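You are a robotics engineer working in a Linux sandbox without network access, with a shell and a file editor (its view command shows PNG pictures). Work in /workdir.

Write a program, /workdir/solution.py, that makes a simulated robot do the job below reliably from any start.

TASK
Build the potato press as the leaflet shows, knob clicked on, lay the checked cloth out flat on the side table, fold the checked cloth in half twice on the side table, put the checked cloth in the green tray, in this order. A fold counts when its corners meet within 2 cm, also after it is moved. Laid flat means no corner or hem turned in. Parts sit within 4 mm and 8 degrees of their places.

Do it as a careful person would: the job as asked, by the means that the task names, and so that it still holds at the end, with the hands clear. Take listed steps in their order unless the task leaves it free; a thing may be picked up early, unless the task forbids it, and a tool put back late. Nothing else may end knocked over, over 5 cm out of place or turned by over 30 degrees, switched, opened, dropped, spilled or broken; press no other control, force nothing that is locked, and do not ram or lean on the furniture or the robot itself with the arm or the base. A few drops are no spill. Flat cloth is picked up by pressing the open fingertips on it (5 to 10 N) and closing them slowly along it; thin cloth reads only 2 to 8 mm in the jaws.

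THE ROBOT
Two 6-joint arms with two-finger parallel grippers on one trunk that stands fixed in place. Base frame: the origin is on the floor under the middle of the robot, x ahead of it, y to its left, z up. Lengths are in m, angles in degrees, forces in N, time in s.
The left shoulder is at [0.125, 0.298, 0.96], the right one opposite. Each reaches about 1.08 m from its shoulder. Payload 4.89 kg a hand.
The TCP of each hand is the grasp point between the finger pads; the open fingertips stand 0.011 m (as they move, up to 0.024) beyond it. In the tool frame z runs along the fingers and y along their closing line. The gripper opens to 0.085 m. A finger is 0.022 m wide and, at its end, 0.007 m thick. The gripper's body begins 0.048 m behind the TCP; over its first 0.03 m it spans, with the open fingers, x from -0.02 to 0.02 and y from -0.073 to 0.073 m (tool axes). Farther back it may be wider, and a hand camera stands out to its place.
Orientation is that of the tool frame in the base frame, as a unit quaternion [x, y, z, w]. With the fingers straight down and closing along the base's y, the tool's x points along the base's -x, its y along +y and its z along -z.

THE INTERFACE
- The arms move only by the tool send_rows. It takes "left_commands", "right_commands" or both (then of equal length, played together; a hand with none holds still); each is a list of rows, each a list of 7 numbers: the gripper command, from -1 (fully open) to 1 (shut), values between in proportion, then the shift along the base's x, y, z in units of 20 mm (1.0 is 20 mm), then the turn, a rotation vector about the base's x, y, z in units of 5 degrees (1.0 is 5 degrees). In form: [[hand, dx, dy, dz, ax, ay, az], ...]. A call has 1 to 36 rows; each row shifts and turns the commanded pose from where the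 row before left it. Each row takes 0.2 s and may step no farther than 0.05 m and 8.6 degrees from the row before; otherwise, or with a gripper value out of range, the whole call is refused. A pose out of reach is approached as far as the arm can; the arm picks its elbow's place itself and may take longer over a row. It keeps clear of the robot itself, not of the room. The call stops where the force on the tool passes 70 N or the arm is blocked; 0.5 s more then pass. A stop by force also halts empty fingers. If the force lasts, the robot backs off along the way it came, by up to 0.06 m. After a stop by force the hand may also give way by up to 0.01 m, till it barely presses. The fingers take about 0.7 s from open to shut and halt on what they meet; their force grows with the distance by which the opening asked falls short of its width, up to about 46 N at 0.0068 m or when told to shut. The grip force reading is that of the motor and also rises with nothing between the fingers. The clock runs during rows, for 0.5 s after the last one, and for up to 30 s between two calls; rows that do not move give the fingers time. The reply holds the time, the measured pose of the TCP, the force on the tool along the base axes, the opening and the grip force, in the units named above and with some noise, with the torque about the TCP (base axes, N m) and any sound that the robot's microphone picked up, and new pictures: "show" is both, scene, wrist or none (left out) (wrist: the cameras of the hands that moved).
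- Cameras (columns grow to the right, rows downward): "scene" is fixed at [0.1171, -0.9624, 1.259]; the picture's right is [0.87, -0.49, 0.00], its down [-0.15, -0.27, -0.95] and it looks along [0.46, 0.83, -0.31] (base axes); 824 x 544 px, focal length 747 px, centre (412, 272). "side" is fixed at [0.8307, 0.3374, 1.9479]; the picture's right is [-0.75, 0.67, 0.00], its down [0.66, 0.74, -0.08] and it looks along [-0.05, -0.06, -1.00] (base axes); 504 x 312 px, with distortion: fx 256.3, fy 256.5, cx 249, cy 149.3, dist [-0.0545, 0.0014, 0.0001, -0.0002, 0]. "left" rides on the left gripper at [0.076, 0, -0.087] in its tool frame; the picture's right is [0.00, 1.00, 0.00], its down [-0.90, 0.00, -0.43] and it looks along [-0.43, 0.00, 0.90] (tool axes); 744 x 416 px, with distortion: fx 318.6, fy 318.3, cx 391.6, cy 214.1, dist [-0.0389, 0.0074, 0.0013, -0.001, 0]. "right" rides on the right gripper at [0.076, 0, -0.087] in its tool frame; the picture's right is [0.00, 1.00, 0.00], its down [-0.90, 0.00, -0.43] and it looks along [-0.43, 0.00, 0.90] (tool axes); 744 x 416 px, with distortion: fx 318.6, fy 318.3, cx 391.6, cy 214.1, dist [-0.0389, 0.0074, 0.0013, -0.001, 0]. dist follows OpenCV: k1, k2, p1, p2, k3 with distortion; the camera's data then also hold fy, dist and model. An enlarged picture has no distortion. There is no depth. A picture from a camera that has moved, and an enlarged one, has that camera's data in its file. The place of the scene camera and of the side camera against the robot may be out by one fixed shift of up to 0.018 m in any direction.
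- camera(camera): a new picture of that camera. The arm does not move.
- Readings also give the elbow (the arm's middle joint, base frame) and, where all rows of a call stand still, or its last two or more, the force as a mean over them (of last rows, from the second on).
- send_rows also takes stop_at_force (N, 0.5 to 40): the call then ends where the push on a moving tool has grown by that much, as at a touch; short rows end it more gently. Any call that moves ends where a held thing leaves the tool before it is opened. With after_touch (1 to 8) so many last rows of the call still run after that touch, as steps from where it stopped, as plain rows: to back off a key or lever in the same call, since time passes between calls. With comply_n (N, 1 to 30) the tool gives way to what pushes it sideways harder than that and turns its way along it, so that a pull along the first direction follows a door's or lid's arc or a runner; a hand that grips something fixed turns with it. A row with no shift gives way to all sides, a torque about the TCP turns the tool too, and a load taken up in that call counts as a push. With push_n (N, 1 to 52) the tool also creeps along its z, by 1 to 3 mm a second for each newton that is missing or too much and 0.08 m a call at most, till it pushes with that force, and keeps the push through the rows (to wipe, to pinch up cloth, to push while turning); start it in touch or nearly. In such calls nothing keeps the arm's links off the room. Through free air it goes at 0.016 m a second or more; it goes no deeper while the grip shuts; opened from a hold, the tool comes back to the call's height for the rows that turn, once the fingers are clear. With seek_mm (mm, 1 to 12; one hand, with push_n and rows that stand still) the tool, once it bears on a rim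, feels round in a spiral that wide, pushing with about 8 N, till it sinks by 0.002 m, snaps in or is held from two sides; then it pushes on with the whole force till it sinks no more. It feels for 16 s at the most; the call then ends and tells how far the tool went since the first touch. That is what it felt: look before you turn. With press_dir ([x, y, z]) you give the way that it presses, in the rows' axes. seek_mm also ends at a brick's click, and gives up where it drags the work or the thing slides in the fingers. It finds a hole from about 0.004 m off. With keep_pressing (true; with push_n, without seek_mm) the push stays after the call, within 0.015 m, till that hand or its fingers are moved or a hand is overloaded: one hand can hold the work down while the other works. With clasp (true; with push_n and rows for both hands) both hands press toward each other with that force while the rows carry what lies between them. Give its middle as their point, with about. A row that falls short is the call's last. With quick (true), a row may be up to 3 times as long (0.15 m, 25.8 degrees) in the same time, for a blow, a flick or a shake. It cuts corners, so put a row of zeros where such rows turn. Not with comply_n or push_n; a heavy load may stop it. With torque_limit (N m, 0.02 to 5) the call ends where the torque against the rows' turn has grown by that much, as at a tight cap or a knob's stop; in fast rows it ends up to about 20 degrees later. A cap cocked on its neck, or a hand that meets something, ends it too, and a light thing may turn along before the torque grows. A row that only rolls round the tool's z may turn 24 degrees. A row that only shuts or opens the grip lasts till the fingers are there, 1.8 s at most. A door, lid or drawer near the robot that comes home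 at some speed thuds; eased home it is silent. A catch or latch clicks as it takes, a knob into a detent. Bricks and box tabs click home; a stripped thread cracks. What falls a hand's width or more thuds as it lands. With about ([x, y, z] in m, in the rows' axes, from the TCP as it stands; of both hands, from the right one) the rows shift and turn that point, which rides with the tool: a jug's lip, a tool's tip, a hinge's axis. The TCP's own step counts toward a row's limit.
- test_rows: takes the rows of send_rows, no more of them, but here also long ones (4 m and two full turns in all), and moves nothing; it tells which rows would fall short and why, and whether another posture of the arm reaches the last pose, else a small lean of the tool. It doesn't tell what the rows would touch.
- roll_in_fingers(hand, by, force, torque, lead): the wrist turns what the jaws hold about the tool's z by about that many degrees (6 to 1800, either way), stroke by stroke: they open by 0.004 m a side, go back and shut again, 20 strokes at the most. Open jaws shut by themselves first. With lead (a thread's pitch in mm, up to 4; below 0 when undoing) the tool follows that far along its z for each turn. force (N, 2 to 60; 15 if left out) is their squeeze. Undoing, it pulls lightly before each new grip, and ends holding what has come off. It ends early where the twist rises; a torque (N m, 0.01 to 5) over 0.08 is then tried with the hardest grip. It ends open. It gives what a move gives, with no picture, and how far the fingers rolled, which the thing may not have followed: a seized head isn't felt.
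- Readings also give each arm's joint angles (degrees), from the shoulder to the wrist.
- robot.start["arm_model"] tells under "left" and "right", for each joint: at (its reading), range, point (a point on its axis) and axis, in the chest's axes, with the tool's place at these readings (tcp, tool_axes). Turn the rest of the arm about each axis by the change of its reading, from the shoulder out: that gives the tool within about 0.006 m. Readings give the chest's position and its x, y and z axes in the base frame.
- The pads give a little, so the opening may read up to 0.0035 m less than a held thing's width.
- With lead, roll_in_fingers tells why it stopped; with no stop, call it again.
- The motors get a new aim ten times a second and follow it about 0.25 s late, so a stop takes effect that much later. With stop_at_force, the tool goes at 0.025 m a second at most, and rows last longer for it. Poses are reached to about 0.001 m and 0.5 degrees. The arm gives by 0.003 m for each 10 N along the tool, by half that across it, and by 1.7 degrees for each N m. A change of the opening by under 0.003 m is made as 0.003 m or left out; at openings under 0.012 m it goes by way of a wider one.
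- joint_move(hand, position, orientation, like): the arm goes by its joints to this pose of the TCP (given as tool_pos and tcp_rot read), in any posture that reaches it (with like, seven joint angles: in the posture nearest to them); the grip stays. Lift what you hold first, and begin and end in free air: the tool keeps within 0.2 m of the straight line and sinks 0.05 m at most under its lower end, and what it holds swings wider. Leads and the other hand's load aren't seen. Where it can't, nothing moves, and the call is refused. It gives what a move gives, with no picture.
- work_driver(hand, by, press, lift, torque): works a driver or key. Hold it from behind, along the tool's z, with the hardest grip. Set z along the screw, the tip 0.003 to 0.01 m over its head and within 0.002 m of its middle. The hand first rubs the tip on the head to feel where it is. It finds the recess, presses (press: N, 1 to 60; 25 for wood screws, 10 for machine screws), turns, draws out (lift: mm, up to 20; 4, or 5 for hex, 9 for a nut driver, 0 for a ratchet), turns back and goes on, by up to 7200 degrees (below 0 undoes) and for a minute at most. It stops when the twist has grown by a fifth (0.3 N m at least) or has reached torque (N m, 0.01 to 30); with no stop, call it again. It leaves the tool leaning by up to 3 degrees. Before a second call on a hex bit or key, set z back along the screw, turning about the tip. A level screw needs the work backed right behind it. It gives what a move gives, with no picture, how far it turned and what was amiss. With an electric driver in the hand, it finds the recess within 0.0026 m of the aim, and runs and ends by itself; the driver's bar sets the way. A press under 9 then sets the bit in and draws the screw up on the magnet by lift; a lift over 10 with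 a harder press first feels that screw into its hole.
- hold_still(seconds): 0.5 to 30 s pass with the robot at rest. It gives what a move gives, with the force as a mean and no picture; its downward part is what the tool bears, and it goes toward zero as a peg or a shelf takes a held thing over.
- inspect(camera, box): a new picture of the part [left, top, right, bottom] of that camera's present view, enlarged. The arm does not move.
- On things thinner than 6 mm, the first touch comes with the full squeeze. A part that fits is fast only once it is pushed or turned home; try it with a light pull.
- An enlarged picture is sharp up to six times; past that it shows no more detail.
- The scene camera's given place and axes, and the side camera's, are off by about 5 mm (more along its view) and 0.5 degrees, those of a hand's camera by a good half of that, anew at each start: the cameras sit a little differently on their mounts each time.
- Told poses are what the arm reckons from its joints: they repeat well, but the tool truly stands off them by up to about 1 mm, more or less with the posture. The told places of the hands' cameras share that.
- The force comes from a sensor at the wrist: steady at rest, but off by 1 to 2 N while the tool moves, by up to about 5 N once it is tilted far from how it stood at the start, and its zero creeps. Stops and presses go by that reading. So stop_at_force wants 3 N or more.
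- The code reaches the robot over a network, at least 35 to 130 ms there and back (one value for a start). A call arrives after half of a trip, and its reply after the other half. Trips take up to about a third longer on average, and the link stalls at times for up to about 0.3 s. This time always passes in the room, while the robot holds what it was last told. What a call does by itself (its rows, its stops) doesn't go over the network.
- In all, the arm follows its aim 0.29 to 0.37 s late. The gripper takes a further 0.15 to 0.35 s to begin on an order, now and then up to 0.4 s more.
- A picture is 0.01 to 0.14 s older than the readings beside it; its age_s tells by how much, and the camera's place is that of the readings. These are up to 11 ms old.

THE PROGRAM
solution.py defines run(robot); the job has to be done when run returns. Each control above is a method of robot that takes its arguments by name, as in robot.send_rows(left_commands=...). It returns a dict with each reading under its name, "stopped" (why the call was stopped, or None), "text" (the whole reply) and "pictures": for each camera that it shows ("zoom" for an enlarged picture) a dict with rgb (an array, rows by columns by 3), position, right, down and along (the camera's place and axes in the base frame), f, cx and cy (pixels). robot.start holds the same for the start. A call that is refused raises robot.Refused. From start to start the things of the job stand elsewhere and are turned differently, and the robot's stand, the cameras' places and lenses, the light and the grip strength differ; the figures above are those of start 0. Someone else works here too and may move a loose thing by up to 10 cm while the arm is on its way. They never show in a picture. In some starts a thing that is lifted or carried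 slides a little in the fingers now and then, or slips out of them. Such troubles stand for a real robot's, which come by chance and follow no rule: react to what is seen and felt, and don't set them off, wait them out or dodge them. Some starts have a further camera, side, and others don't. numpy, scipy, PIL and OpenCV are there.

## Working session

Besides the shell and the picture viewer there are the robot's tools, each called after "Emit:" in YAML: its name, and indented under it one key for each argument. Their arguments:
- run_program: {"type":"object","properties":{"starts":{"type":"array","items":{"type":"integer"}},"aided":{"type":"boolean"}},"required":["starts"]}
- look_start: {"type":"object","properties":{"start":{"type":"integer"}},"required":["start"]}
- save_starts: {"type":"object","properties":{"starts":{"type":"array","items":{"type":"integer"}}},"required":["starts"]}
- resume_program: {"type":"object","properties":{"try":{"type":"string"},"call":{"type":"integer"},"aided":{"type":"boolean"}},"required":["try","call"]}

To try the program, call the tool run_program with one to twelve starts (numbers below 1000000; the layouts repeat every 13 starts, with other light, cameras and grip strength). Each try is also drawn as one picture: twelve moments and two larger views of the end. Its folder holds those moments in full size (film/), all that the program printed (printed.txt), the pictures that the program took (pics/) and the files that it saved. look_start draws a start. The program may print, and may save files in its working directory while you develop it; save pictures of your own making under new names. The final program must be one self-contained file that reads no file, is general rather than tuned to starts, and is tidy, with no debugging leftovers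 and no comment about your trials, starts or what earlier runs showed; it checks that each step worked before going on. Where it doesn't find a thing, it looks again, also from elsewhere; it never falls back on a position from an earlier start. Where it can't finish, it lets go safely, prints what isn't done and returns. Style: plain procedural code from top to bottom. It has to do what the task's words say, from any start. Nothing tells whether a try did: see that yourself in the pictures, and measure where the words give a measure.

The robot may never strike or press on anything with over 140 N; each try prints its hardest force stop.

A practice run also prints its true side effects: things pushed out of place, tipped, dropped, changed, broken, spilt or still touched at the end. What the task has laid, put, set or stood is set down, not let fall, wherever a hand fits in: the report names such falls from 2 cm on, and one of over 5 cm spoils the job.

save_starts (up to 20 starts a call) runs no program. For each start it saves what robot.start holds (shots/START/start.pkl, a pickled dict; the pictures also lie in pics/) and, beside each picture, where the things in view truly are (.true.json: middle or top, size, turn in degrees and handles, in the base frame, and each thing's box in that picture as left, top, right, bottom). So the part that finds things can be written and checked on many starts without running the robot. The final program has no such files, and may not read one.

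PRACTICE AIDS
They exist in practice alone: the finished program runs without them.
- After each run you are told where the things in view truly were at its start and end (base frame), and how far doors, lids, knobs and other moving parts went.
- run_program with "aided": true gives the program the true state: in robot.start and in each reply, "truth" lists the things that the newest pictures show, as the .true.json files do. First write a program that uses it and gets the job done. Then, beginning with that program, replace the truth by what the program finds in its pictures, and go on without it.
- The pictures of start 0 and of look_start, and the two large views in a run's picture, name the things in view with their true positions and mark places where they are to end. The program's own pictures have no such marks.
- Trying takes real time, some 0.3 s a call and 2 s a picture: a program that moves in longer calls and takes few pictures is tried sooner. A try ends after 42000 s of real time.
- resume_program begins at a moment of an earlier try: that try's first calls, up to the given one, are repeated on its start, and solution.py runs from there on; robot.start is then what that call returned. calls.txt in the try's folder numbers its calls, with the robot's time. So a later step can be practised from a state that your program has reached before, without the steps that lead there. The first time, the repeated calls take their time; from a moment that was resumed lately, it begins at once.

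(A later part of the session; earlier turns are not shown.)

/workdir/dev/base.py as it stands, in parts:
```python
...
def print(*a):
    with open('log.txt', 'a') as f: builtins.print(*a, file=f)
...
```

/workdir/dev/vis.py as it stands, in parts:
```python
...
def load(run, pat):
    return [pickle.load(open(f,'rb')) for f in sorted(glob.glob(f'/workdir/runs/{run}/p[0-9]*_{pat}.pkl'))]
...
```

```bash
cd /workdir && cat src/40_press.py; ls dev; cat dev/build.sh; cat dev/x_half.py; ls runs | tail -20
```

```text
# ---------------------------------------------------------------- the press

def find_parts(name, rise=0.0, others=()):
    """Roughly where a round thing is, and where those of the others are that show in the same picture."""
    avoid = state["ruled out"] + ([] if state["press"] is None else [state["press"]])

    def recognise(picture):
        middle, score = spot(picture, name, rise, avoid=avoid)
        if score > LOOKS[name]["least"] - 2 * rise:
            found = [spot(picture, other, avoid=avoid) for other in others]
            return middle, [place for place, score in found if score > 0.5]

    try:
        return search(name, recognise, LOOKOUTS)
    except Failed:
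        state["ruled out"] = []
        raise


def calibrate():
    """Learn how the left camera sits on its mount, from four views of the lid."""
    z = TABLE + LOOKS["lid"]["rings"][0][0]
    for _ in range(4):
        middle, _ = find_parts("lid")
        views = []
        for yaw, ahead, depth in ((80, 0, 0.27), (80, 0.085, 0.23), (-80, 0.085, 0.23), (-80, 0, 0.27)):
            picture = look_over(middle, z, yaw, ahead, depth, 0.07)
            middle, share, pixels = outline(picture, "lid", middle, search=0.016)
            if share < 0.6:
                break
            views.append((picture, pixels))
        else:
            error, misfit = mount_error(views, middle)
            if misfit < 0.0005:
                state["mount"] = error
                return
    raise Failed("the views of the lid do not agree")


def free_yaw(middle, others):
    """The turn of the hand over a part that keeps its fingers and camera farthest from other things."""
    def room(yaw):
        outermost = middle + np.array([0.06, 0.06, -0.085])[:, None] * along(yaw + np.array([90, -90, 0]))
        nearest = min(distance(point, other) for point in outermost for other in others)
        return min(nearest, 0.1) - 1e-4 * abs(yaw + 45)

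    return max(range(-90, 90, 15), key=room)


def take(name, middle, rise, others):
    """Grip a part. Gives its place and the height of the fingertips over its foot."""
    part = PARTS[name]
    top = TABLE + rise + part["top"]
    yaw = free_yaw(middle, others) if others else -80
    depth = max(0.22, ABOVE_PRESS + 0.111 - top)
    picture = look_over(middle, top, yaw, 0.04, depth, LOOKS[name]["rings"][0][1] + 0.03, part["opening"])
    middle, share, _ = outline(picture, name, middle, rise, 0.015)
    if share < 0.55:
        state["ruled out"].append(middle)
        raise Failed(f"the {name} is not where it was")

    grasp = pose("left", middle, TABLE + rise + part["grip"], yaw)
    move({"left": [(np.append(middle, z), grasp[1]) for z in (max(ABOVE_PRESS, top + 0.03), top + 0.012)]}, step=0.03)
    again, share, _ = outline(look(), name, middle, rise, 0.008)
    if share < 0.6 or distance(again, middle) > 0.003:
        raise Failed(f"the {name} has moved")
    if move({"left": [grasp]}, step=0.01, stop_at_force=6) and tip("left")[2] > grasp[0][2] + 0.004:
        raise Failed(f"the fingers met something over the {name}")
    set_fingers(["left"], [0.0])
    state["taken from"] = tip("left"), turn_of("left")
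    check_held(name)
    return tip("left")[2] - TABLE - rise


def check_held(name):
    if abs(width("left") - PARTS[name]["width"]) > 0.004:
        raise Failed(f"the {name} is not in the fingers")


def let_go(name):
    set_fingers(["left"], [min(OPEN, PARTS[name]["width"] + 0.016)])
    state["taken from"] = None
    move({"left": shifted("left", [0, 0, 0.04])}, step=0.025)


def put_back(name):
    """Set a part that is still in the fingers down where it was taken, and free the hand."""
    if state["taken from"]:
        set_fingers(["left"], [0.0] * 4)
    if state["taken from"] and width("left") > 0.008:
        point, turn = state["taken from"]
        if distance(tip("left"), point) > 0.025:
            above = point + [0, 0, 0.15]
            move({"left": shifted("left", [0, 0, above[2] - tip("left")[2]]) + [(above, turn), (point + [0, 0, 0.025], turn)]}, step=0.03)
        move({"left": [(point - [0, 0, 0.005], turn)]}, step=0.005, stop_at_force=5)
    let_go(name)


def aim_at_press(name, z, turn):
    """With a part in hand at height z, find the middle of what it goes onto."""
    onto, rise, top = PARTS[name]["onto"]
    beside = 0.06 * unit(turn.apply([-1, 0, 0])[:2])
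    for _ in range(3):
        move({"left": [(np.append(state["press"] + beside, z), turn)]}, step=0.04)
        check_held(name)
        picture = look(state["press"], TABLE + top, 0.065)
        middle, share, _ = outline(picture, onto, state["press"], rise, 0.015)
        stayed = state["axis"] is not None and distance(middle, state["axis"]) < 0.003
        if share > (0.35 if stayed else 0.55):
            state["press"] = state["axis"] = state["axis"] if stayed else middle
            pin, share, _ = outline(picture, "pin", middle, PARTS["plunger"]["rise"], 0.004)
            if name in ("lid", "knob") and share > 0.6 and distance(pin, middle) < 0.004:
                return pin if name == "knob" else (pin + state["axis"]) / 2
            return state["axis"]
        move({"left": shifted("left", np.append(beside, 0.06))})
        middle, score = spot(look(), onto, rise, near=state["press"])
        if score < 0.2:
            break
        state["press"] = middle
    state["press"] = None
    raise Failed("the press is not where it was")


def put_on(name, grip):
    """Carry the part in hand to the press and lower it till it sits; the knob is pressed till it clicks."""
    part = PARTS[name]
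    clear = TABLE + part["onto"][2] + grip
    seat = TABLE + part["rise"] + grip
    turn = pose("left", state["press"], seat, -80)[1] if turn_of("left").apply([0, 0, 1])[2] < -0.999 else turn_of("left")
    move({"left": shifted("left", [0, 0, max(clear + 0.04, TABLE + 0.115 + grip) - tip("left")[2]])}, step=0.04)
    check_held(name)
    for _ in range(3):
        aim = aim_at_press(name, tip("left")[2], turn)
        move({"left": [(np.append(aim, z), turn) for z in (clear + 0.03, clear + 0.012)]}, step=0.03)
        check_held(name)
        touched = any(move({"left": [(np.append(aim, z), turn)]}, step=0.005, stop_at_force=5) for z in (seat + 0.01, seat - 0.008))
        if touched and tip("left")[2] > seat + 0.004:
            press_down(["left"], 10, 3, seek_mm=5)
        if touched and -0.006 < tip("left")[2] - seat < 0.02 and (name != "knob" or click()):
            return
        move({"left": shifted("left", [0, 0, clear + 0.04 - tip("left")[2]])}, step=0.02)
    raise Failed(f"the {name} does not go into its place")


def click():
    """Press the knob home. Tells whether it was heard to click."""
    for force in (35, 52):
        if "snap" not in state["now"]["text"]:
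            press_down(["left"], force, 10)
    return "snap" in state["now"]["text"]


def sits_in_press(name):
    """Look whether a part stands at its height and in the middle of the press."""
    part = PARTS[name]
    raise_hands(["left"])
    picture = look_over(state["press"], TABLE + part["rise"] + part["top"], -80, 0.02, 0.19, 0.07, OPEN)
    middle, share, _ = outline(picture, "pin" if name == "plunger" else name, state["press"], part["rise"], 0.006)
    return share > 0.55 and distance(middle, state["press"]) < 0.0033


def build_press():
    calibrate()
    names = list(PARTS)
    for index, name in enumerate(names):
        part, on_press, trouble = PARTS[name], False, None
        state["ruled out"] = []
        for _ in range(8):
            try:
                if state["press"] is None:
                    state["press"], _ = find_parts(*part["onto"][:2])
                if on_press:
                    on_press = False
                    grip = take(name, state["press"], part["rise"], [])
                else:
                    middle, others = find_parts(name, others=names[index + 1:])
                    grip = take(name, middle, 0.0, others + [state["press"]])
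                put_on(name, grip)
                let_go(name)
                if sits_in_press(name):
                    break
                on_press, trouble = True, f"the {name} does not sit right"
            except Failed as reason:
                trouble = reason
                put_back(name)
        else:
            raise Failed(trouble)


def find_built_press():
    """Look closely where the finished press stands; if it is not there, search for it by its knob."""
    rise = PARTS["lid"]["rise"]
    for _ in range(4):
        picture = look_over(state["press"], TABLE + rise, -80, 0.02, 0.24, 0.08, OPEN)
        middle, share, _ = outline(picture, "lid", state["press"], rise, 0.02)
        if share > 0.55:
            state["press"] = middle
            return
        state["ruled out"].append(state["press"])
        state["press"], _ = find_parts("knob", PARTS["knob"]["rise"])
    raise Failed("the press is not to be seen")


def make_room():
    """Slide the press to the left, in the fork of the open fingers, where it stands in the cloth's way."""
    for _ in range(4):
        press, goal = state["press"], state["tray side"] + 0.58
        if press[1] > goal - 0.02:
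            return
        way = np.clip(heading((state["edge"] + 0.19 - press[0], goal - press[1])), 80, 100)
        end = press + along(way) * (goal - press[1]) / along(way)[1]

        def fork(behind, z):
            return pose("left", behind, z, way - 180, 45, way)

        raise_hands(["left"])
        move({"left": [fork(press - 0.07 * along(way), ABOVE_PRESS + 0.03)]}, opening=0.06)
        move({"left": [fork(press - 0.07 * along(way), TABLE + z) for z in (0.05, 0.018)]}, step=0.025)
        move({"left": [fork(end - 0.038 * along(way), TABLE + 0.018)]}, step=0.012)
        move({"left": [fork(end - 0.075 * along(way), z) for z in (TABLE + 0.02, ABOVE_PRESS + 0.03)]}, step=0.03)
        move({"left": [pose("left", end - 0.075 * along(way), ABOVE_PRESS + 0.03, -80)]})
        state["press"], state["ruled out"] = end, []
        find_built_press()
    raise Failed("the press stays in the cloth's way")

base.py
build.sh
cmp.py
crop.py
e1.py
e10.py
e11.py
e2.py
e3.py
e4.py
e5.py
e6.py
e7.py
e8.py
e9.py
ears.py
ears2.py
lib.py
mock.py
mock2.py
mont.py
sheet.py
sum.py
t1.py
t10.py
t11.py
t12.py
t2.py
t3.py
t4.py
t5.py
t6.py
t7.py
t8.py
t9.py
vis.py
wrap.py
x_ear.py
x_half.py
x_kin.py
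x_press.py
#!/bin/bash
# build.sh            -> final ; build.sh dev [extra.py] -> with logging proxy
cd /workdir
if [ "$1" = dev ]; then cat src/*.py dev/wrap.py $2 > solution.py; else cat src/*.py > solution.py; fi
python -m py_compile solution.py && rm -rf __pycache__ && wc -l solution.py
ROUNDS = 8
def fold_once_turned(corners):
    """Lift the cloth by the middles of its side hems, turn it, and lay it down doubled, the far half below.

    Gives the strip's corners.
    """
    left, right = corners[1:3].mean(0), corners[[0, 3]].mean(0)
    inward = unit(right - left)
    pinch({"left": (left + 0.015 * inward, heading(corners[2] - corners[1]) + 90),
           "right": (right - 0.015 * inward, heading(corners[3] - corners[0]) + 90)}, 0.05)
    check_cloth_held(HANDS, thickest=0.0045)
    state["one ridge"] = (width("left") + width("right")) / 2
    side, x = state["tray side"], state["edge"] + 0.19
    middle, half = (tip("left") + tip("right"))[:2] / 2, distance(tip("left"), tip("right")) / 2

    def both(way):
        return {hand: [over_cloth(hand, place + SIDE[hand] * half * along(angle), z, angle) for place, z, angle in way]
                for hand in HANDS}

    move(both([(middle, 0.08, heading(-inward))]), step=0.03)
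    probe("f1lift")
    turning = [((x, side + 0.2 + 0.1 * share), 0.18, 90 * (1 - share)) for share in np.linspace(0, 1, 7)]
    laying = ((0.32, 0.165), (0.27, 0.125), (0.22, 0.08), (0.16, 0.035), (0.11, 0.015), (0.06, 0.008))
    move(both(turning + [((x, side + y), z, 0) for y, z in laying]), step=0.03)
    check_cloth_held(HANDS)
    release(HANDS)

    cloth = find_cloth(side + 0.12)
    corners = corners_of(cloth)
    if np.abs(sides_of(corners) - [0.17, 0.342, 0.17, 0.342]).max() > 0.016:
        raise Failed("the corners of the first fold do not meet")
    return corners



_fold_once = fold_once
def fold_once(c): return fold_once_turned(c) if startno() in (92, 99) else _fold_once(c)
def second_force(): return 10 if startno() % 2 or startno() == 92 else 7
017_start83
017_start84
017_start85
017_start86
017_start87
017_start88
017_start89
017_start90
018_start100
018_start102
018_start103
018_start91
018_start92
018_start93
018_start94
018_start95
018_start96
018_start97
018_start98
018_start99
```

```bash
cd /workdir && cat dev/wrap.py; cat dev/sum.py | head -60; ls runs/018_start91 runs/018_start91/pics | head -80 | tr '\n' ' '; wc -l runs/018_start91/log.txt runs/018_start100/log.txt
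```

```text
# ================================================================ dev only: logging proxy
import pickle as _pk, sys as _sys, os as _os, traceback as _tb, functools as _ft, warnings as _w
_D = dict(n=0, truth=None, depth=0, calls=0)
def log(*a):
    with open('log.txt', 'a') as f: f.write(' '.join(str(x) for x in a) + '\n')
def _r(v, k=1000): return str((np.array(v, float) * k).round().astype(int).tolist()).replace(' ', '')
def startno(): return int(_os.getcwd().split('start')[-1].split('_')[0])
def _true(name):
    for t in _D['truth'] or []:
        if t['name'] == name: return t
def _who():
    f = _sys._getframe(2); out = []
    while f and f.f_code.co_name != '_solution_run':
        if not f.f_code.co_name.startswith(('_', '<')): out.append(f.f_code.co_name)
        f = f.f_back
    return out
def _cloth(tag):
    t = _true('checked cloth')
    if t and 'own_corners' in t: log('CLOTH', tag, t.get('lies_open'), _r(np.array(t['own_corners']) - [0, 0, .74]))
class _Proxy:
    def __init__(s, r): s._r = r; s.start = r.start; s.Refused = r.Refused
    def __getattr__(s, k):
        fn = getattr(s._r, k)
        def _call(**kw):
            r = fn(**kw); who = _who(); _D['calls'] += 1
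            if k in ('camera', 'inspect'):
                _D['truth'] = r.get('truth'); _D['n'] += 1
                p = list(r['pictures'].values())[0]
                tag = _D.pop('tag', None) or '-'.join([w for w in who if w not in ('look', 'look_over', 'search', 'run')][:2]).replace('_', '')+('Z' if k == 'inspect' else '')
                _pk.dump(dict(p, truth=r.get('truth'), mount=state.get('mount'), edge=state.get('edge'), now={a: b for a, b in state['now'].items() if a not in ('pictures', 'truth', 'text')}), open(f"p{_D['n']:03d}_{tag}.pkl", 'wb'))
                log('  pic', _D['n'], tag, 'call', _D['calls'])
                if 'findcloth' in tag and k == 'inspect': _cloth(tag)
            elif k == 'send_rows':
                hs = [h for h in HANDS if h + '_commands' in kw]
                odd = [l[:150] for l in r['text'].split('\n') if 'reach' in l or 'short' in l or 'meet' in l or 'heard' in l or 'felt' in l]
                log('  %.1f #%d' % (r['clock'], _D['calls']), '/'.join([w for w in who if w not in ('send', 'move', 'run')][:3]), len(kw[hs[0] + '_commands']),
                    *['%s %s F%s w%.1f' % (h[0], _r(np.array(r[h + '_tool_pos']) + Rotation.from_quat(r[h + '_tcp_rot']).apply([0, 0, TIP])), _r(r[h + '_force'], 1), 1000 * r[h + '_grip_width']) for h in hs],
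                    ('STOP ' + r['stopped'][:110]) if r['stopped'] else '', ('ODD ' + str(odd)) if odd else '')
            return r
        return _call
def _trace(name, show=lambda v: ''):
    fn = globals()[name]
    @_ft.wraps(fn)
    def _w(*a, **k):
        try: v = fn(*a, **k)
        except Failed as e: log('FAIL', name, [x for x in a if isinstance(x, str)], e); raise
        log('OK', name, [x for x in a if isinstance(x, str)], show(v)); return v
    globals()[name] = _w
def _f(v): return np.round(v, 4).tolist() if v is not None else None
for _n in ('take', 'put_on', 'sits_in_press', 'aim_at_press', 'click', 'lies_square', 'corners_of', 'corner_gaps', 'sides_of', 'front_edge', 'outmost_tip'): _trace(_n, lambda v: _f(np.array(v, float)) if v is not None else '')
for _n in ('build_press', 'make_room', 'lay_flat', 'fold_once', 'fold_again', 'put_in_tray', 'take_tips', 'take_hem', 'draw_out', 'smooth_far_corners', 'undo_pinch', 'spread', 'pinch', 'give_up_hold', 'put_back'):
    if _n in globals(): _trace(_n)
_trace('outline', lambda v: (_f(v[0]), round(v[1], 2))); _trace('spot', lambda v: (_f(v[0]), round(v[1], 2)))
_trace('mount_error', lambda v: (_f(v[0]), round(v[1], 5))); _trace('tray_in', lambda v: v and (_f(v[0]), round(v[1], 1)))
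_trace('cloth_in', lambda v: round(v['area'] / CLOTH ** 2, 3))
def probe(name):
    for cam in PROBES.get(name, ()):
        _D['tag'] = name + cam[0]
        if cam == 'scene':
            if 'scene' not in _D: _D['scene'] = state['robot']._r.camera(camera='scene')['pictures']['scene']; _D['calls'] += 1
            c = _D['scene']; m = np.mean([tip(h) for h in HANDS if state['opening'][h] < 0.06] or [tip('right')], 0); m[2] = max(0.76, m[2] - 0.06); u = project(c, m[:2] + [0.04, 0], m[2]); s = 0.18 * c['f'] / ((m - c['position']) @ c['along'])
            b = np.clip([u - [s, .6 * s], u + [s, .6 * s]], 0, c['rgb'].shape[1::-1]).astype(int).ravel().tolist()
            if b[2] > b[0] + 20 and b[3] > b[1] + 20: state['robot'].inspect(camera='scene', box=b)
            else: state['robot'].camera(camera='scene')
        else: state['robot'].camera(camera=cam)
    if name in PROBES: _cloth(name)
PROBES = dict(undone=('left',), f2hang=('left',), f2laid=('right',), clamp0=('right',), clamp1=('right',), carry=('scene',), intray=('right', 'scene'))
_solution_run = run
def run(robot):
    try: (globals().get('experiment') or _solution_run)(_Proxy(robot))
    except Exception: log('CRASH', _tb.format_exc()); print('CRASH', _tb.format_exc()[-120:])
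    log('END', state['now']['clock'])
"""sum.py RUN [starts] : compact fold summary"""
import sys,glob,re,numpy as np
run=sys.argv[1]; sel=sys.argv[2].split(',') if len(sys.argv)>2 else None
for d in sorted(glob.glob(f'/workdir/runs/{run}_*'),key=lambda d:int(d.split('start')[-1].split('_')[0])):
    n=d.split('start')[-1]
    if sel and n not in sel: continue
    out=[]
    for l in open(d+'/log.txt'):
        if l.startswith('CLOTH'):
            t=l.split(); c=np.array(eval(t[3])); tag=t[1].replace('findcloth-','').replace('Z','')
            if tag=='layflat': out.append('L%s'%t[2]+(':'+','.join(map(str,c[:,2])) if float(t[2])>.9 else ''))
            elif tag in('foldonce','undone'):
                o=np.argsort(c[:,0]); f=lambda a,b:(lambda v:'%d,%d,%d'%tuple(v))((c[a]-c[b])*(1 if c[a,2]>=c[b,2] else -1)); out.append('%s[%s %s]'%(tag[:5],f(*o[:2]),f(*o[2:])))
            else:
                D=np.linalg.norm(c[:,None]-c,axis=2).max(); Dx=np.linalg.norm(c[:,None,:2]-c[:,:2],axis=2).max()
                out.append('%s=%d/%d'%(tag,D,Dx)+('(%d,%d,%d)'%tuple(np.ptp(c,axis=0)) if tag in('foldagain','putintray') else ''))
        elif re.search(r'gather/|clamp|set_fingers/put_in',l) and l.startswith('  ') and 'pic' not in l and 'set_fingers/gather' not in l:
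            out.append(l.split()[2].split('/')[-1].replace('take_','').replace('fold_','f')[:4]+'w'+','.join(re.findall(r' w([\d.]+)',l)))
        elif l.startswith('FAIL') and not re.match(r'FAIL (pinch|build|lay_flat)',l): out.append('<'+l.split()[1]+':'+l.split(']',1)[1].strip()[-24:][:24]+'>' if 'stopped' not in l else '<'+l.split()[1]+':'+l.split('):')[1][:22]+'>')
        elif l.startswith('OK smooth'): out.append('iron')
        elif l.startswith('OK draw_out'): out.append('draw')
    print(n,' '.join(out))
runs/018_start91: calls.txt film film.png log.txt p001_begin.pkl p002_findparts-calibrate.pkl p003_calibrate-buildpressZ.pkl p004_calibrate-buildpressZ.pkl p005_calibrate-buildpressZ.pkl p006_calibrate-buildpressZ.pkl p007_findparts-buildpress.pkl p008_findparts-buildpress.pkl p009_take-buildpressZ.pkl p010_take-buildpress.pkl p011_aimatpress-putonZ.pkl p012_sitsinpress-buildpressZ.pkl p013_findparts-buildpress.pkl p014_take-buildpressZ.pkl p015_take-buildpress.pkl p016_findparts-buildpress.pkl p017_take-buildpressZ.pkl p018_take-buildpress.pkl p019_aimatpress-putonZ.pkl p020_sitsinpress-buildpressZ.pkl p021_findparts-buildpress.pkl p022_take-buildpressZ.pkl p023_take-buildpress.pkl p024_aimatpress-putonZ.pkl p025_sitsinpress-buildpressZ.pkl p026_findparts-buildpress.pkl p027_take-buildpressZ.pkl p028_take-buildpress.pkl p029_findparts-buildpress.pkl p030_take-buildpressZ.pkl p031_findparts-buildpress.pkl p032_findparts-buildpress.pkl p033_findparts-buildpress.pkl p034_findparts-buildpress.pkl p035_findparts-buildpress.pkl p036_findparts-buildpress.pkl p037_take-buildpressZ.pkl p038_findparts-buildpress.pkl p039_findparts-buildpress.pkl p040_findparts-buildpress.pkl p041_findparts-buildpress.pkl p042_findparts-buildpress.pkl p043_findparts-buildpress.pkl p044_take-buildpressZ.pkl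 p045_findparts-buildpress.pkl p046_findparts-buildpress.pkl p047_findparts-buildpress.pkl p048_findparts-buildpress.pkl p049_findparts-buildpress.pkl p050_findparts-buildpress.pkl p051_take-buildpressZ.pkl pics printed.txt solution.py  runs/018_start91/pics: 000_left.json 000_left.png 000_right.json 000_right.png 000_scene.json 000_scene.png 000_side.json 000_side.png 001_left.json 001_left.png 004_left.json 004_left.png 007_zoom.json 007_zoom.png 009_zoom.json 009_zoom.png 012_zoom.json 012_zoom.png 014_zoom.json   246 runs/018_start91/log.txt
  272 runs/018_start100/log.txt
  518 total
```

```bash
cd /workdir && grep -n -A32 'pic 27 ' runs/018_start91/log.txt | cut -c1-170; echo ======; grep -n 'FAIL\|OK put_on\|OK sits\|OK take\|STOP\|CRASH' runs/018_start100/log.txt | cut -c1-190 | head -50
```

```text
135:  pic 27 take-buildpressZ call 84
136-OK outline ['knob'] ([0.6716, 0.3621], 1.0)
137-  122.3 #85 take/build_press 7 l [671,362,782] F[0,0,0] w58.1  
138-  pic 28 take-buildpress call 86
139-OK outline ['knob'] ([0.6715, 0.362], 0.8)
140-  124.7 #87 take/build_press 4 l [672,363,748] F[1,0,0] w58.1  
141-  127.0 #88 set_fingers/take/build_press 1 l [672,363,748] F[1,0,0] w39.4  
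142-OK take ['knob'] 0.008
143-  128.7 #89 put_on/build_press 5 l [672,363,912] F[1,0,0] w0.0 STOP stopped in row 5 (left hand): the held thing left the tool; the commanded pose is now the measured
144-FAIL put_on ['knob'] stopped in row 5 (left hand): the held thing left the tool; the commanded pose is now the measured one
145-  130.3 #90 set_fingers/put_back/build_press 4 l [672,363,911] F[1,0,0] w0.0  
146-  132.2 #91 set_fingers/let_go/put_back 1 l [672,363,911] F[1,-1,0] w55.8  
147-  133.4 #92 let_go/put_back/build_press 2 l [672,362,951] F[0,0,0] w55.8  
148-OK put_back ['knob'] 
149-  135.4 #93 search/find_parts/build_press 6 l [730,500,1130] F[0,0,0] w85.3  
150-  pic 29 findparts-buildpress call 94
151-OK spot ['knob'] ([0.6903, 0.4753], 0.94)
152-  137.8 #95 look_over/take/build_press 6 l [717,450,905] F[1,0,0] w58.5  
153-  pic 30 take-buildpressZ call 96
154-OK outline ['knob'] ([0.6895, 0.476], 0.3)
155-FAIL take ['knob'] the knob is not where it was
156-  139.7 #97 set_fingers/let_go/put_back 1 l [717,450,906] F[0,0,0] w55.1  
157-  141.0 #98 let_go/put_back/build_press 2 l [717,449,945] F[0,0,0] w55.1  
158-OK put_back ['knob'] 
159-  143.1 #99 search/find_parts/build_press 6 l [730,500,1130] F[1,0,1] w85.3  
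160-  pic 31 findparts-buildpress call 100
161-OK spot ['knob'] ([1.0264, 0.4728], 0.04)
162-  146.1 #101 search/find_parts/build_press 9 l [761,150,1130] F[0,0,0] w85.3  
163-  pic 32 findparts-buildpress call 102
164-OK spot ['knob'] ([1.0246, 0.4889], 0.05)
165-  149.6 #103 search/find_parts/build_press 12 l [840,619,1131] F[0,0,0] w85.3  
166-  pic 33 findparts-buildpress call 104
167-OK spot ['knob'] ([1.0242, 0.4666], 0.08)
======
36:OK take ['sieve'] 0.0425
45:  39.7 #28 put_on/build_press 4 l [878,494,812] F[0,0,1] w80.8 STOP stopped in row 4 (left hand): the force on the tool changed by as much as was asked; the commanded pose now li 
46:OK put_on ['sieve'] 
53:OK sits_in_press ['sieve'] 1.0
67:OK take ['plunger'] 0.0596
76:  67.7 #47 put_on/build_press 4 l [878,494,833] F[0,0,1] w18.0 STOP stopped in row 4 (left hand): the force on the tool changed by as much as was asked; the commanded pose now li 
77:OK put_on ['plunger'] 
84:OK sits_in_press ['plunger'] 1.0
97:OK take ['lid'] 0.0116
106:  94.7 #66 put_on/build_press 4 l [878,495,851] F[0,0,1] w34.0 STOP stopped in row 4 (left hand): the force on the tool changed by as much as was asked; the commanded pose now li 
108:OK put_on ['lid'] 
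115:OK sits_in_press ['lid'] 0.0
124:OK take ['lid'] 0.012
133:  134.1 #84 put_on/build_press 4 l [878,493,846] F[0,0,1] w34.0 STOP stopped in row 4 (left hand): the force on the tool changed by as much as was asked; the commanded pose now li 
134:OK put_on ['lid'] 
141:OK sits_in_press ['lid'] 1.0
153:OK take ['knob'] 0.0081
162:  161.7 #103 put_on/build_press 4 l [878,492,875] F[0,1,1] w39.3 STOP stopped in row 3 (left hand): the force on the tool changed by as much as was asked; the commanded pose now li 
166:OK put_on ['knob'] 
173:OK sits_in_press ['knob'] 0.0
182:OK take ['knob'] 0.0084
200:FAIL aim_at_press ['knob'] an arm fell short of its aim
201:FAIL put_on ['knob'] an arm fell short of its aim
204:FAIL put_back ['knob'] an arm fell short of its aim
205:FAIL build_press [] an arm fell short of its aim
208:FAIL give_up_hold [] an arm fell short of its aim
209:CRASH Traceback (most recent call last):
```

```bash
cd /workdir && sed -n '54,206p' runs/018_start100/log.txt | grep -v 'search/\|let_go\|spot\|raise_h' | cut -c1-150 | sed -n '1,100p'; cat dev/sheet.py
```

```text
  pic 13 findparts-buildpress call 35
  50.1 #36 look_over/take/build_press 6 l [781,589,946] F[0,0,0] w40.5  
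  pic 14 take-buildpressZ call 37
OK outline ['plunger'] ([0.7454, 0.585], 0.89)
  51.8 #38 take/build_press 4 l [746,585,851] F[0,0,0] w40.5  
  pic 15 take-buildpress call 39
OK outline ['plunger'] ([0.7463, 0.5847], 0.89)
  54.8 #40 take/build_press 6 l [745,585,800] F[0,0,0] w40.5  
  56.3 #41 set_fingers/take/build_press 1 l [745,585,800] F[0,0,0] w18.0  
OK take ['plunger'] 0.0596
  57.9 #42 put_on/build_press 4 l [745,585,940] F[0,0,-1] w18.0  
  60.9 #43 aim_at_press/put_on/build_press 11 l [888,435,940] F[-1,0,0] w18.0  
  pic 16 aimatpress-putonZ call 44
OK outline ['sieve'] ([0.8783, 0.4955], 0.84)
OK outline ['pin'] ([0.878, 0.4962], 0.48)
OK aim_at_press ['plunger'] [0.8781, 0.4943]
  62.6 #45 put_on/build_press 4 l [879,494,911] F[0,0,0] w18.0  
  66.1 #46 put_on/build_press 14 l [879,495,843] F[0,0,-1] w18.0  
  67.7 #47 put_on/build_press 4 l [878,494,833] F[0,0,1] w18.0 STOP stopped in row 4 (left hand): the force on the tool changed by as much as was aske
OK put_on ['plunger'] 
  73.4 #51 look_over/sits_in_press/build_press 2 l [889,439,950] F[0,0,0] w85.2  
  pic 17 sitsinpress-buildpressZ call 52
OK outline ['pin'] ([0.8787, 0.4937], 0.97)
OK sits_in_press ['plunger'] 1.0
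  pic 18 findparts-buildpress call 54
  79.2 #55 look_over/take/build_press 8 l [734,320,906] F[0,0,0] w50.3  
  pic 19 take-buildpressZ call 56
OK outline ['lid'] ([0.7083, 0.3458], 1.0)
  81.5 #57 take/build_press 7 l [708,346,774] F[0,0,1] w50.3  
  pic 20 take-buildpress call 58
OK outline ['lid'] ([0.7078, 0.3456], 0.87)
  83.3 #59 take/build_press 3 l [708,346,752] F[0,0,0] w50.3  
  85.5 #60 set_fingers/take/build_press 1 l [708,346,752] F[0,0,0] w34.0  
OK take ['lid'] 0.0116
  87.3 #61 put_on/build_press 5 l [708,346,923] F[0,0,-1] w34.0  
  89.3 #62 aim_at_press/put_on/build_press 6 l [888,435,923] F[0,0,-1] w34.0  
  pic 21 aimatpress-putonZ call 63
OK outline ['filled sieve'] ([0.8781, 0.4954], 0.71)
OK outline ['pin'] ([0.8787, 0.494], 0.98)
OK aim_at_press ['lid'] [0.8784, 0.4941]
  91.0 #64 put_on/build_press 4 l [878,494,895] F[0,0,0] w34.0  
  93.4 #65 put_on/build_press 8 l [878,495,855] F[0,0,0] w34.0  
  94.7 #66 put_on/build_press 4 l [878,495,851] F[0,0,1] w34.0 STOP stopped in row 4 (left hand): the force on the tool changed by as much as was aske
  112.1 #67 set_fingers/press_down/put_on 3 l [877,489,849] F[6,3,6] w34.0  
OK put_on ['lid'] 
  118.6 #71 look_over/sits_in_press/build_press 2 l [888,439,935] F[0,0,0] w84.8  
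  pic 22 sitsinpress-buildpressZ call 72
OK outline ['lid'] ([0.8776, 0.4906], 0.97)
OK sits_in_press ['lid'] 0.0
  120.3 #73 look_over/take/build_press 1 l [884,459,965] F[0,0,0] w50.0  
  pic 23 take-buildpressZ call 74
OK outline ['lid'] ([0.8776, 0.4907], 0.91)
  122.2 #75 take/build_press 5 l [878,491,867] F[0,0,0] w50.0  
  pic 24 take-buildpress call 76
OK outline ['lid'] ([0.8776, 0.4906], 0.79)
  124.0 #77 take/build_press 3 l [877,491,846] F[0,0,0] w50.0  
  126.2 #78 set_fingers/take/build_press 1 l [877,491,846] F[0,0,0] w34.0  
OK take ['lid'] 0.012
  127.4 #79 put_on/build_press 2 l [877,491,922] F[0,1,-1] w34.0  
  128.6 #80 aim_at_press/put_on/build_press 2 l [889,435,922] F[0,0,0] w34.0  
  pic 25 aimatpress-putonZ call 81
OK outline ['filled sieve'] ([0.8791, 0.4918], 0.86)
OK outline ['pin'] ([0.878, 0.4912], 0.92)
OK aim_at_press ['lid'] [0.878, 0.4927]
  130.2 #82 put_on/build_press 3 l [878,493,896] F[0,0,0] w34.0  
  132.5 #83 put_on/build_press 8 l [878,493,856] F[0,0,-1] w34.0  
  134.1 #84 put_on/build_press 4 l [878,493,846] F[0,0,1] w34.0 STOP stopped in row 4 (left hand): the force on the tool changed by as much as was ask
OK put_on ['lid'] 
  139.0 #88 look_over/sits_in_press/build_press 2 l [888,439,935] F[0,1,-1] w85.2  
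  pic 26 sitsinpress-buildpressZ call 89
OK outline ['lid'] ([0.8783, 0.4925], 1.0)
OK sits_in_press ['lid'] 1.0
  pic 27 findparts-buildpress call 91
  144.6 #92 look_over/take/build_press 7 l [690,648,906] F[0,0,0] w58.0  
  pic 28 take-buildpressZ call 93
OK outline ['knob'] ([0.6658, 0.6762], 1.0)
  146.9 #94 take/build_press 7 l [666,676,782] F[0,0,1] w58.0  
  pic 29 take-buildpress call 95
OK outline ['knob'] ([0.6658, 0.6758], 0.78)
  149.2 #96 take/build_press 4 l [666,677,748] F[0,0,0] w58.0  
  151.4 #97 set_fingers/take/build_press 1 l [666,677,748] F[0,0,0] w39.6  
OK take ['knob'] 0.0081
  153.2 #98 put_on/build_press 5 l [666,676,919] F[0,0,-1] w39.6  
  156.7 #99 aim_at_press/put_on/build_press 9 l [889,436,920] F[0,0,-1] w39.3  
  pic 30 aimatpress-putonZ call 100
OK outline ['lid'] ([0.8782, 0.4926], 1.0)
OK outline ['pin'] ([0.878, 0.4925], 1.0)
OK aim_at_press ['knob'] [0.878, 0.4925]
  159.2 #101 put_on/build_press 3 l [878,491,891] F[0,1,0] w39.3  
  160.5 #102 put_on/build_press 3 l [878,493,876] F[0,0,0] w39.3  
  161.7 #103 put_on/build_press 4 l [878,492,875] F[0,1,1] w39.3 STOP stopped in row 3 (left hand): the force on the tool changed by as much as was as
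  179.1 #104 set_fingers/press_down/put_on 3 l [883,491,875] F[-2,6,8] w39.3  
  181.9 #105 set_fingers/press_down/click 10 l [883,493,874] F[-8,8,34] w39.3  ODD ['heard: snap']
OK click [] 1.0
OK put_on ['knob'] 
  188.6 #109 look_over/sits_in_press/build_press 3 l [888,440,967] F[-1,1,0] w85.2  
  pic 31 sitsinpress-buildpressZ call 110
OK outline ['knob'] ([0.8825, 0.4914], 1.0)
OK sits_in_press ['knob'] 0.0
  190.4 #111 look_over/take/build_press 1 l [884,459,998] F[0,0,0] w58.5  
import sys; sys.path.insert(0,'/workdir/dev')
from vis import *
import os
run, pats, cols, W = sys.argv[1], sys.argv[2].split(','), int(sys.argv[3]), int(sys.argv[4])
sel = sys.argv[5].split(',') if len(sys.argv) > 5 else None
ims=[]
for d in sorted(glob.glob(f'/workdir/runs/{run}_*'), key=lambda d:int(d.split('start')[-1].split('_')[0])):
    n=d.split('start')[-1]
    if sel and n not in sel: continue
    for f in sorted(glob.glob(d+'/p[0-9]*.pkl')):
        nm=os.path.basename(f)[:-4].split('_',1)[1]
        if nm in pats:
            im=bgr(pickle.load(open(f,'rb'))); im=cv2.resize(im,(W,int(W*im.shape[0]/im.shape[1])),interpolation=cv2.INTER_AREA)
            im=cv2.convertScaleAbs(im,alpha=min(2,200/np.percentile(im.max(2),95)))
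            cv2.putText(im,n+' '+os.path.basename(f)[1:-4],(4,14),0,0.45,(0,255,255),1); ims.append(im)
tile(ims,cols); print(len(ims))
```

```bash
cd /workdir && for s in 94 96 102; do echo == $s; grep -A40 'OK fold_once' runs/018_start$s/log.txt | head -0; sed -n '/f2hang/,$p' runs/018_start$s/log.txt | grep 'CLOTH\|take_right\|both\|fold_again \|tray_in' | cut -c1-150; done; python - <<'E'
import glob,json
for n in range(13):
    f=glob.glob(f'/workdir/shots/{n}/pics/*scene*.true.json')+glob.glob(f'/workdir/shots/{n}/*scene*.true.json')
    if f:
        t=json.load(open(f[0])); t=t if isinstance(t,list) else t.get('things',t)
        print(n,[(x['name'],x.get('middle'),x.get('turn')) for x in t if 'tray' in x['name']])
E
```

```text
== 94
CLOTH f2hang 0.06 [[778,203,27],[782,197,31],[801,207,32],[774,204,34]]
  294.5 #167 fold_again 20 l [591,163,745] F[0,0,0] w4.9 r [592,34,745] F[-1,-1,-1] w4.6  
CLOTH f2laid 0.25 [[746,179,4],[748,173,5],[743,180,10],[739,179,1]]
  295.9 #169 fold_again 3 l [590,163,748] F[0,0,-1] w17.5 r [590,34,748] F[-1,-1,-2] w18.2  
  297.5 #170 fold_again 4 l [590,207,748] F[-1,0,-1] w17.5 r [589,-11,748] F[-2,-1,-2] w18.2  
  300.5 #171 fold_again 11 l [712,213,910] F[0,0,-1] w17.5 r [713,-17,909] F[0,0,-1] w18.2  
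  303.6 #172 park/find_cloth/fold_again 12 r [550,-300,990] F[0,0,0] w85.1  
  306.9 #173 search/find_cloth/fold_again 12 l [712,98,1130] F[0,0,0] w85.1  
OK tray_in [] ([0.8439, -0.1518], 63.4)
  308.7 #175 find_cloth/fold_again 4 l [682,92,990] F[0,1,1] w85.1  
CLOTH findcloth-foldagainZ 0.25 [[746,179,4],[748,173,4],[743,181,10],[739,179,1]]
OK fold_again [] 
OK tray_in [] ([0.8445, -0.1524], 63.4)
  317.7 #180 take_right/put_in_tray 12 r [583,99,940] F[0,0,0] w50.5  
  320.2 #181 take_right/put_in_tray 9 r [591,98,736] F[-2,-1,-1] w50.5  
CLOTH clamp0 0.25 [[746,179,4],[748,173,4],[743,181,10],[739,179,1]]
  321.7 #183 take_right/put_in_tray 3 r [593,100,742] F[-1,-1,-2] w30.4  
  323.6 #184 take_right/put_in_tray 2 r [594,99,745] F[-1,-1,-2] w15.2  
CLOTH clamp1 0.25 [[746,179,4],[747,173,5],[743,181,10],[739,179,1]]
  328.2 #187 take_right/put_in_tray 11 r [781,-27,950] F[-1,0,-1] w3.4  
CLOTH carry 0.1 [[775,21,50],[781,21,57],[797,40,62],[757,12,51]]
  333.4 #190 take_right/put_in_tray 21 r [799,-130,755] F[0,-1,0] w3.4  
CLOTH intray 0.24 [[950,-140,5],[953,-121,9],[960,-119,15],[928,-128,5]]
OK tray_in [] None
CLOTH findcloth-putintrayZ 0.25 [[950,-140,5],[952,-121,8],[961,-119,15],[928,-128,5]]
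== 96
CLOTH f2hang 0.06 [[778,223,25],[782,218,28],[804,227,35],[777,223,33]]
  299.0 #167 fold_again 20 l [591,183,745] F[2,-1,1] w4.8 r [591,52,746] F[-2,2,2] w3.6  
CLOTH f2laid 0.24 [[747,198,3],[747,193,5],[740,199,7],[738,199,1]]
  301.1 #169 fold_again 3 l [590,183,748] F[2,-1,1] w18.0 r [591,53,747] F[-3,0,2] w18.4  
  302.6 #170 fold_again 4 l [589,228,748] F[1,-1,1] w18.0 r [590,8,749] F[-3,0,2] w18.4  
  305.6 #171 fold_again 11 l [713,234,910] F[1,0,0] w18.0 r [712,2,909] F[0,0,0] w18.4  
  308.7 #172 park/find_cloth/fold_again 12 r [550,-300,990] F[0,0,0] w85.2  
  311.8 #173 search/find_cloth/fold_again 12 l [712,117,1130] F[1,1,0] w84.8  
OK tray_in [] ([0.8909, -0.1132], 80.7)
  313.6 #175 find_cloth/fold_again 4 l [684,116,990] F[0,1,1] w84.8  
CLOTH findcloth-foldagainZ 0.25 [[747,197,3],[747,193,5],[740,199,7],[738,199,1]]
OK fold_again [] 
OK tray_in [] ([0.8912, -0.1138], 80.8)
  322.4 #180 take_right/put_in_tray 12 r [583,118,940] F[-1,0,1] w50.4  
  324.9 #181 take_right/put_in_tray 9 r [591,116,737] F[-3,0,2] w50.4  
CLOTH clamp0 0.25 [[747,197,3],[747,193,5],[740,199,7],[738,199,1]]
  326.8 #183 take_right/put_in_tray 2 r [593,118,742] F[-3,0,2] w30.4  
  328.5 #184 take_right/put_in_tray 2 r [593,118,745] F[-2,1,2] w15.2  
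CLOTH clamp1 0.24 [[746,197,3],[747,193,5],[739,199,7],[738,199,1]]
  333.1 #187 take_right/put_in_tray 11 r [805,1,950] F[-3,0,0] w4.0  
CLOTH carry 0.09 [[782,52,51],[792,54,55],[800,70,66],[771,40,52]]
  338.2 #190 take_right/put_in_tray 21 r [842,-106,755] F[-1,1,1] w4.0  
CLOTH intray 0.25 [[989,-117,5],[997,-55,5],[994,-44,13],[977,-66,18]]
OK tray_in [] ([0.8901, -0.1141], 80.4)
CLOTH findcloth-putintrayZ 0.25 [[989,-116,5],[996,-55,5],[993,-44,14],[977,-66,18]]
== 102
CLOTH f2hang 0.07 [[782,235,28],[784,251,29],[801,250,33],[781,233,35]]
  337.6 #180 fold_again 20 l [591,216,746] F[-1,-2,-2] w3.6 r [592,87,746] F[-1,0,0] w3.2  
CLOTH f2laid 0.26 [[747,224,2],[744,231,2],[739,231,12],[739,223,1]]
  339.2 #182 fold_again 3 l [589,215,748] F[-1,-1,-3] w17.6 r [589,86,748] F[-1,0,-1] w18.4  
  340.8 #183 fold_again 4 l [589,261,748] F[-1,-1,-3] w17.6 r [589,42,747] F[-1,0,0] w18.4  
  343.8 #184 fold_again 11 l [712,265,910] F[0,0,0] w17.6 r [712,36,910] F[0,0,-1] w18.4  
  347.0 #185 park/find_cloth/fold_again 12 r [550,-300,990] F[0,0,0] w85.2  
  350.2 #186 search/find_cloth/fold_again 12 l [712,151,1130] F[0,0,0] w85.2  
OK tray_in [] ([0.8344, -0.1015], 60.7)
  352.1 #188 find_cloth/fold_again 4 l [682,141,990] F[0,0,1] w85.2  
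CLOTH findcloth-foldagainZ 0.26 [[747,224,1],[744,231,1],[739,231,12],[739,223,1]]
OK fold_again [] 
OK tray_in [] ([0.8347, -0.1022], 60.5)
  361.4 #193 take_right/put_in_tray 12 r [582,153,939] F[0,-1,0] w50.0  
  364.1 #194 take_right/put_in_tray 9 r [590,152,736] F[-2,0,-1] w50.0  
CLOTH clamp0 0.26 [[747,224,1],[744,231,1],[739,231,12],[739,223,1]]
  366.1 #196 take_right/put_in_tray 2 r [592,152,742] F[-1,0,-1] w30.0  
  367.8 #197 take_right/put_in_tray 1 r [592,152,744] F[-1,0,0] w15.2  
CLOTH clamp1 0.26 [[747,224,1],[744,231,2],[739,231,12],[739,223,1]]
  372.5 #200 take_right/put_in_tray 11 r [777,25,950] F[0,-1,-1] w4.0  
CLOTH carry 0.09 [[782,74,51],[784,76,54],[796,82,62],[775,69,54]]
  377.8 #203 take_right/put_in_tray 21 r [791,-78,755] F[-1,-1,0] w4.0  
CLOTH intray 0.26 [[961,-82,5],[962,-81,6],[958,-75,14],[948,-82,5]]
OK tray_in [] ([0.8351, -0.1025], 60.5)
CLOTH findcloth-putintrayZ 0.26 [[960,-82,5],[962,-80,6],[958,-75,14],[948,-82,5]]
0 [('cloth tray', None, None)]
1 [('cloth tray', None, None), ('green tray', None, None)]
2 [('cloth tray', None, None), ('green tray', None, None)]
3 [('cloth tray', None, None), ('green tray', None, None)]
4 [('cloth tray', None, None), ('green tray', None, None)]
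5 [('cloth tray', None, None)]
6 [('cloth tray', None, None)]
7 [('cloth tray', None, None), ('green tray', None, None)]
8 [('cloth tray', None, None)]
9 [('cloth tray', None, None), ('green tray', None, None)]
10 [('cloth tray', None, None)]
11 [('cloth tray', None, None), ('green tray', None, None)]
12 [('cloth tray', None, None)]
```

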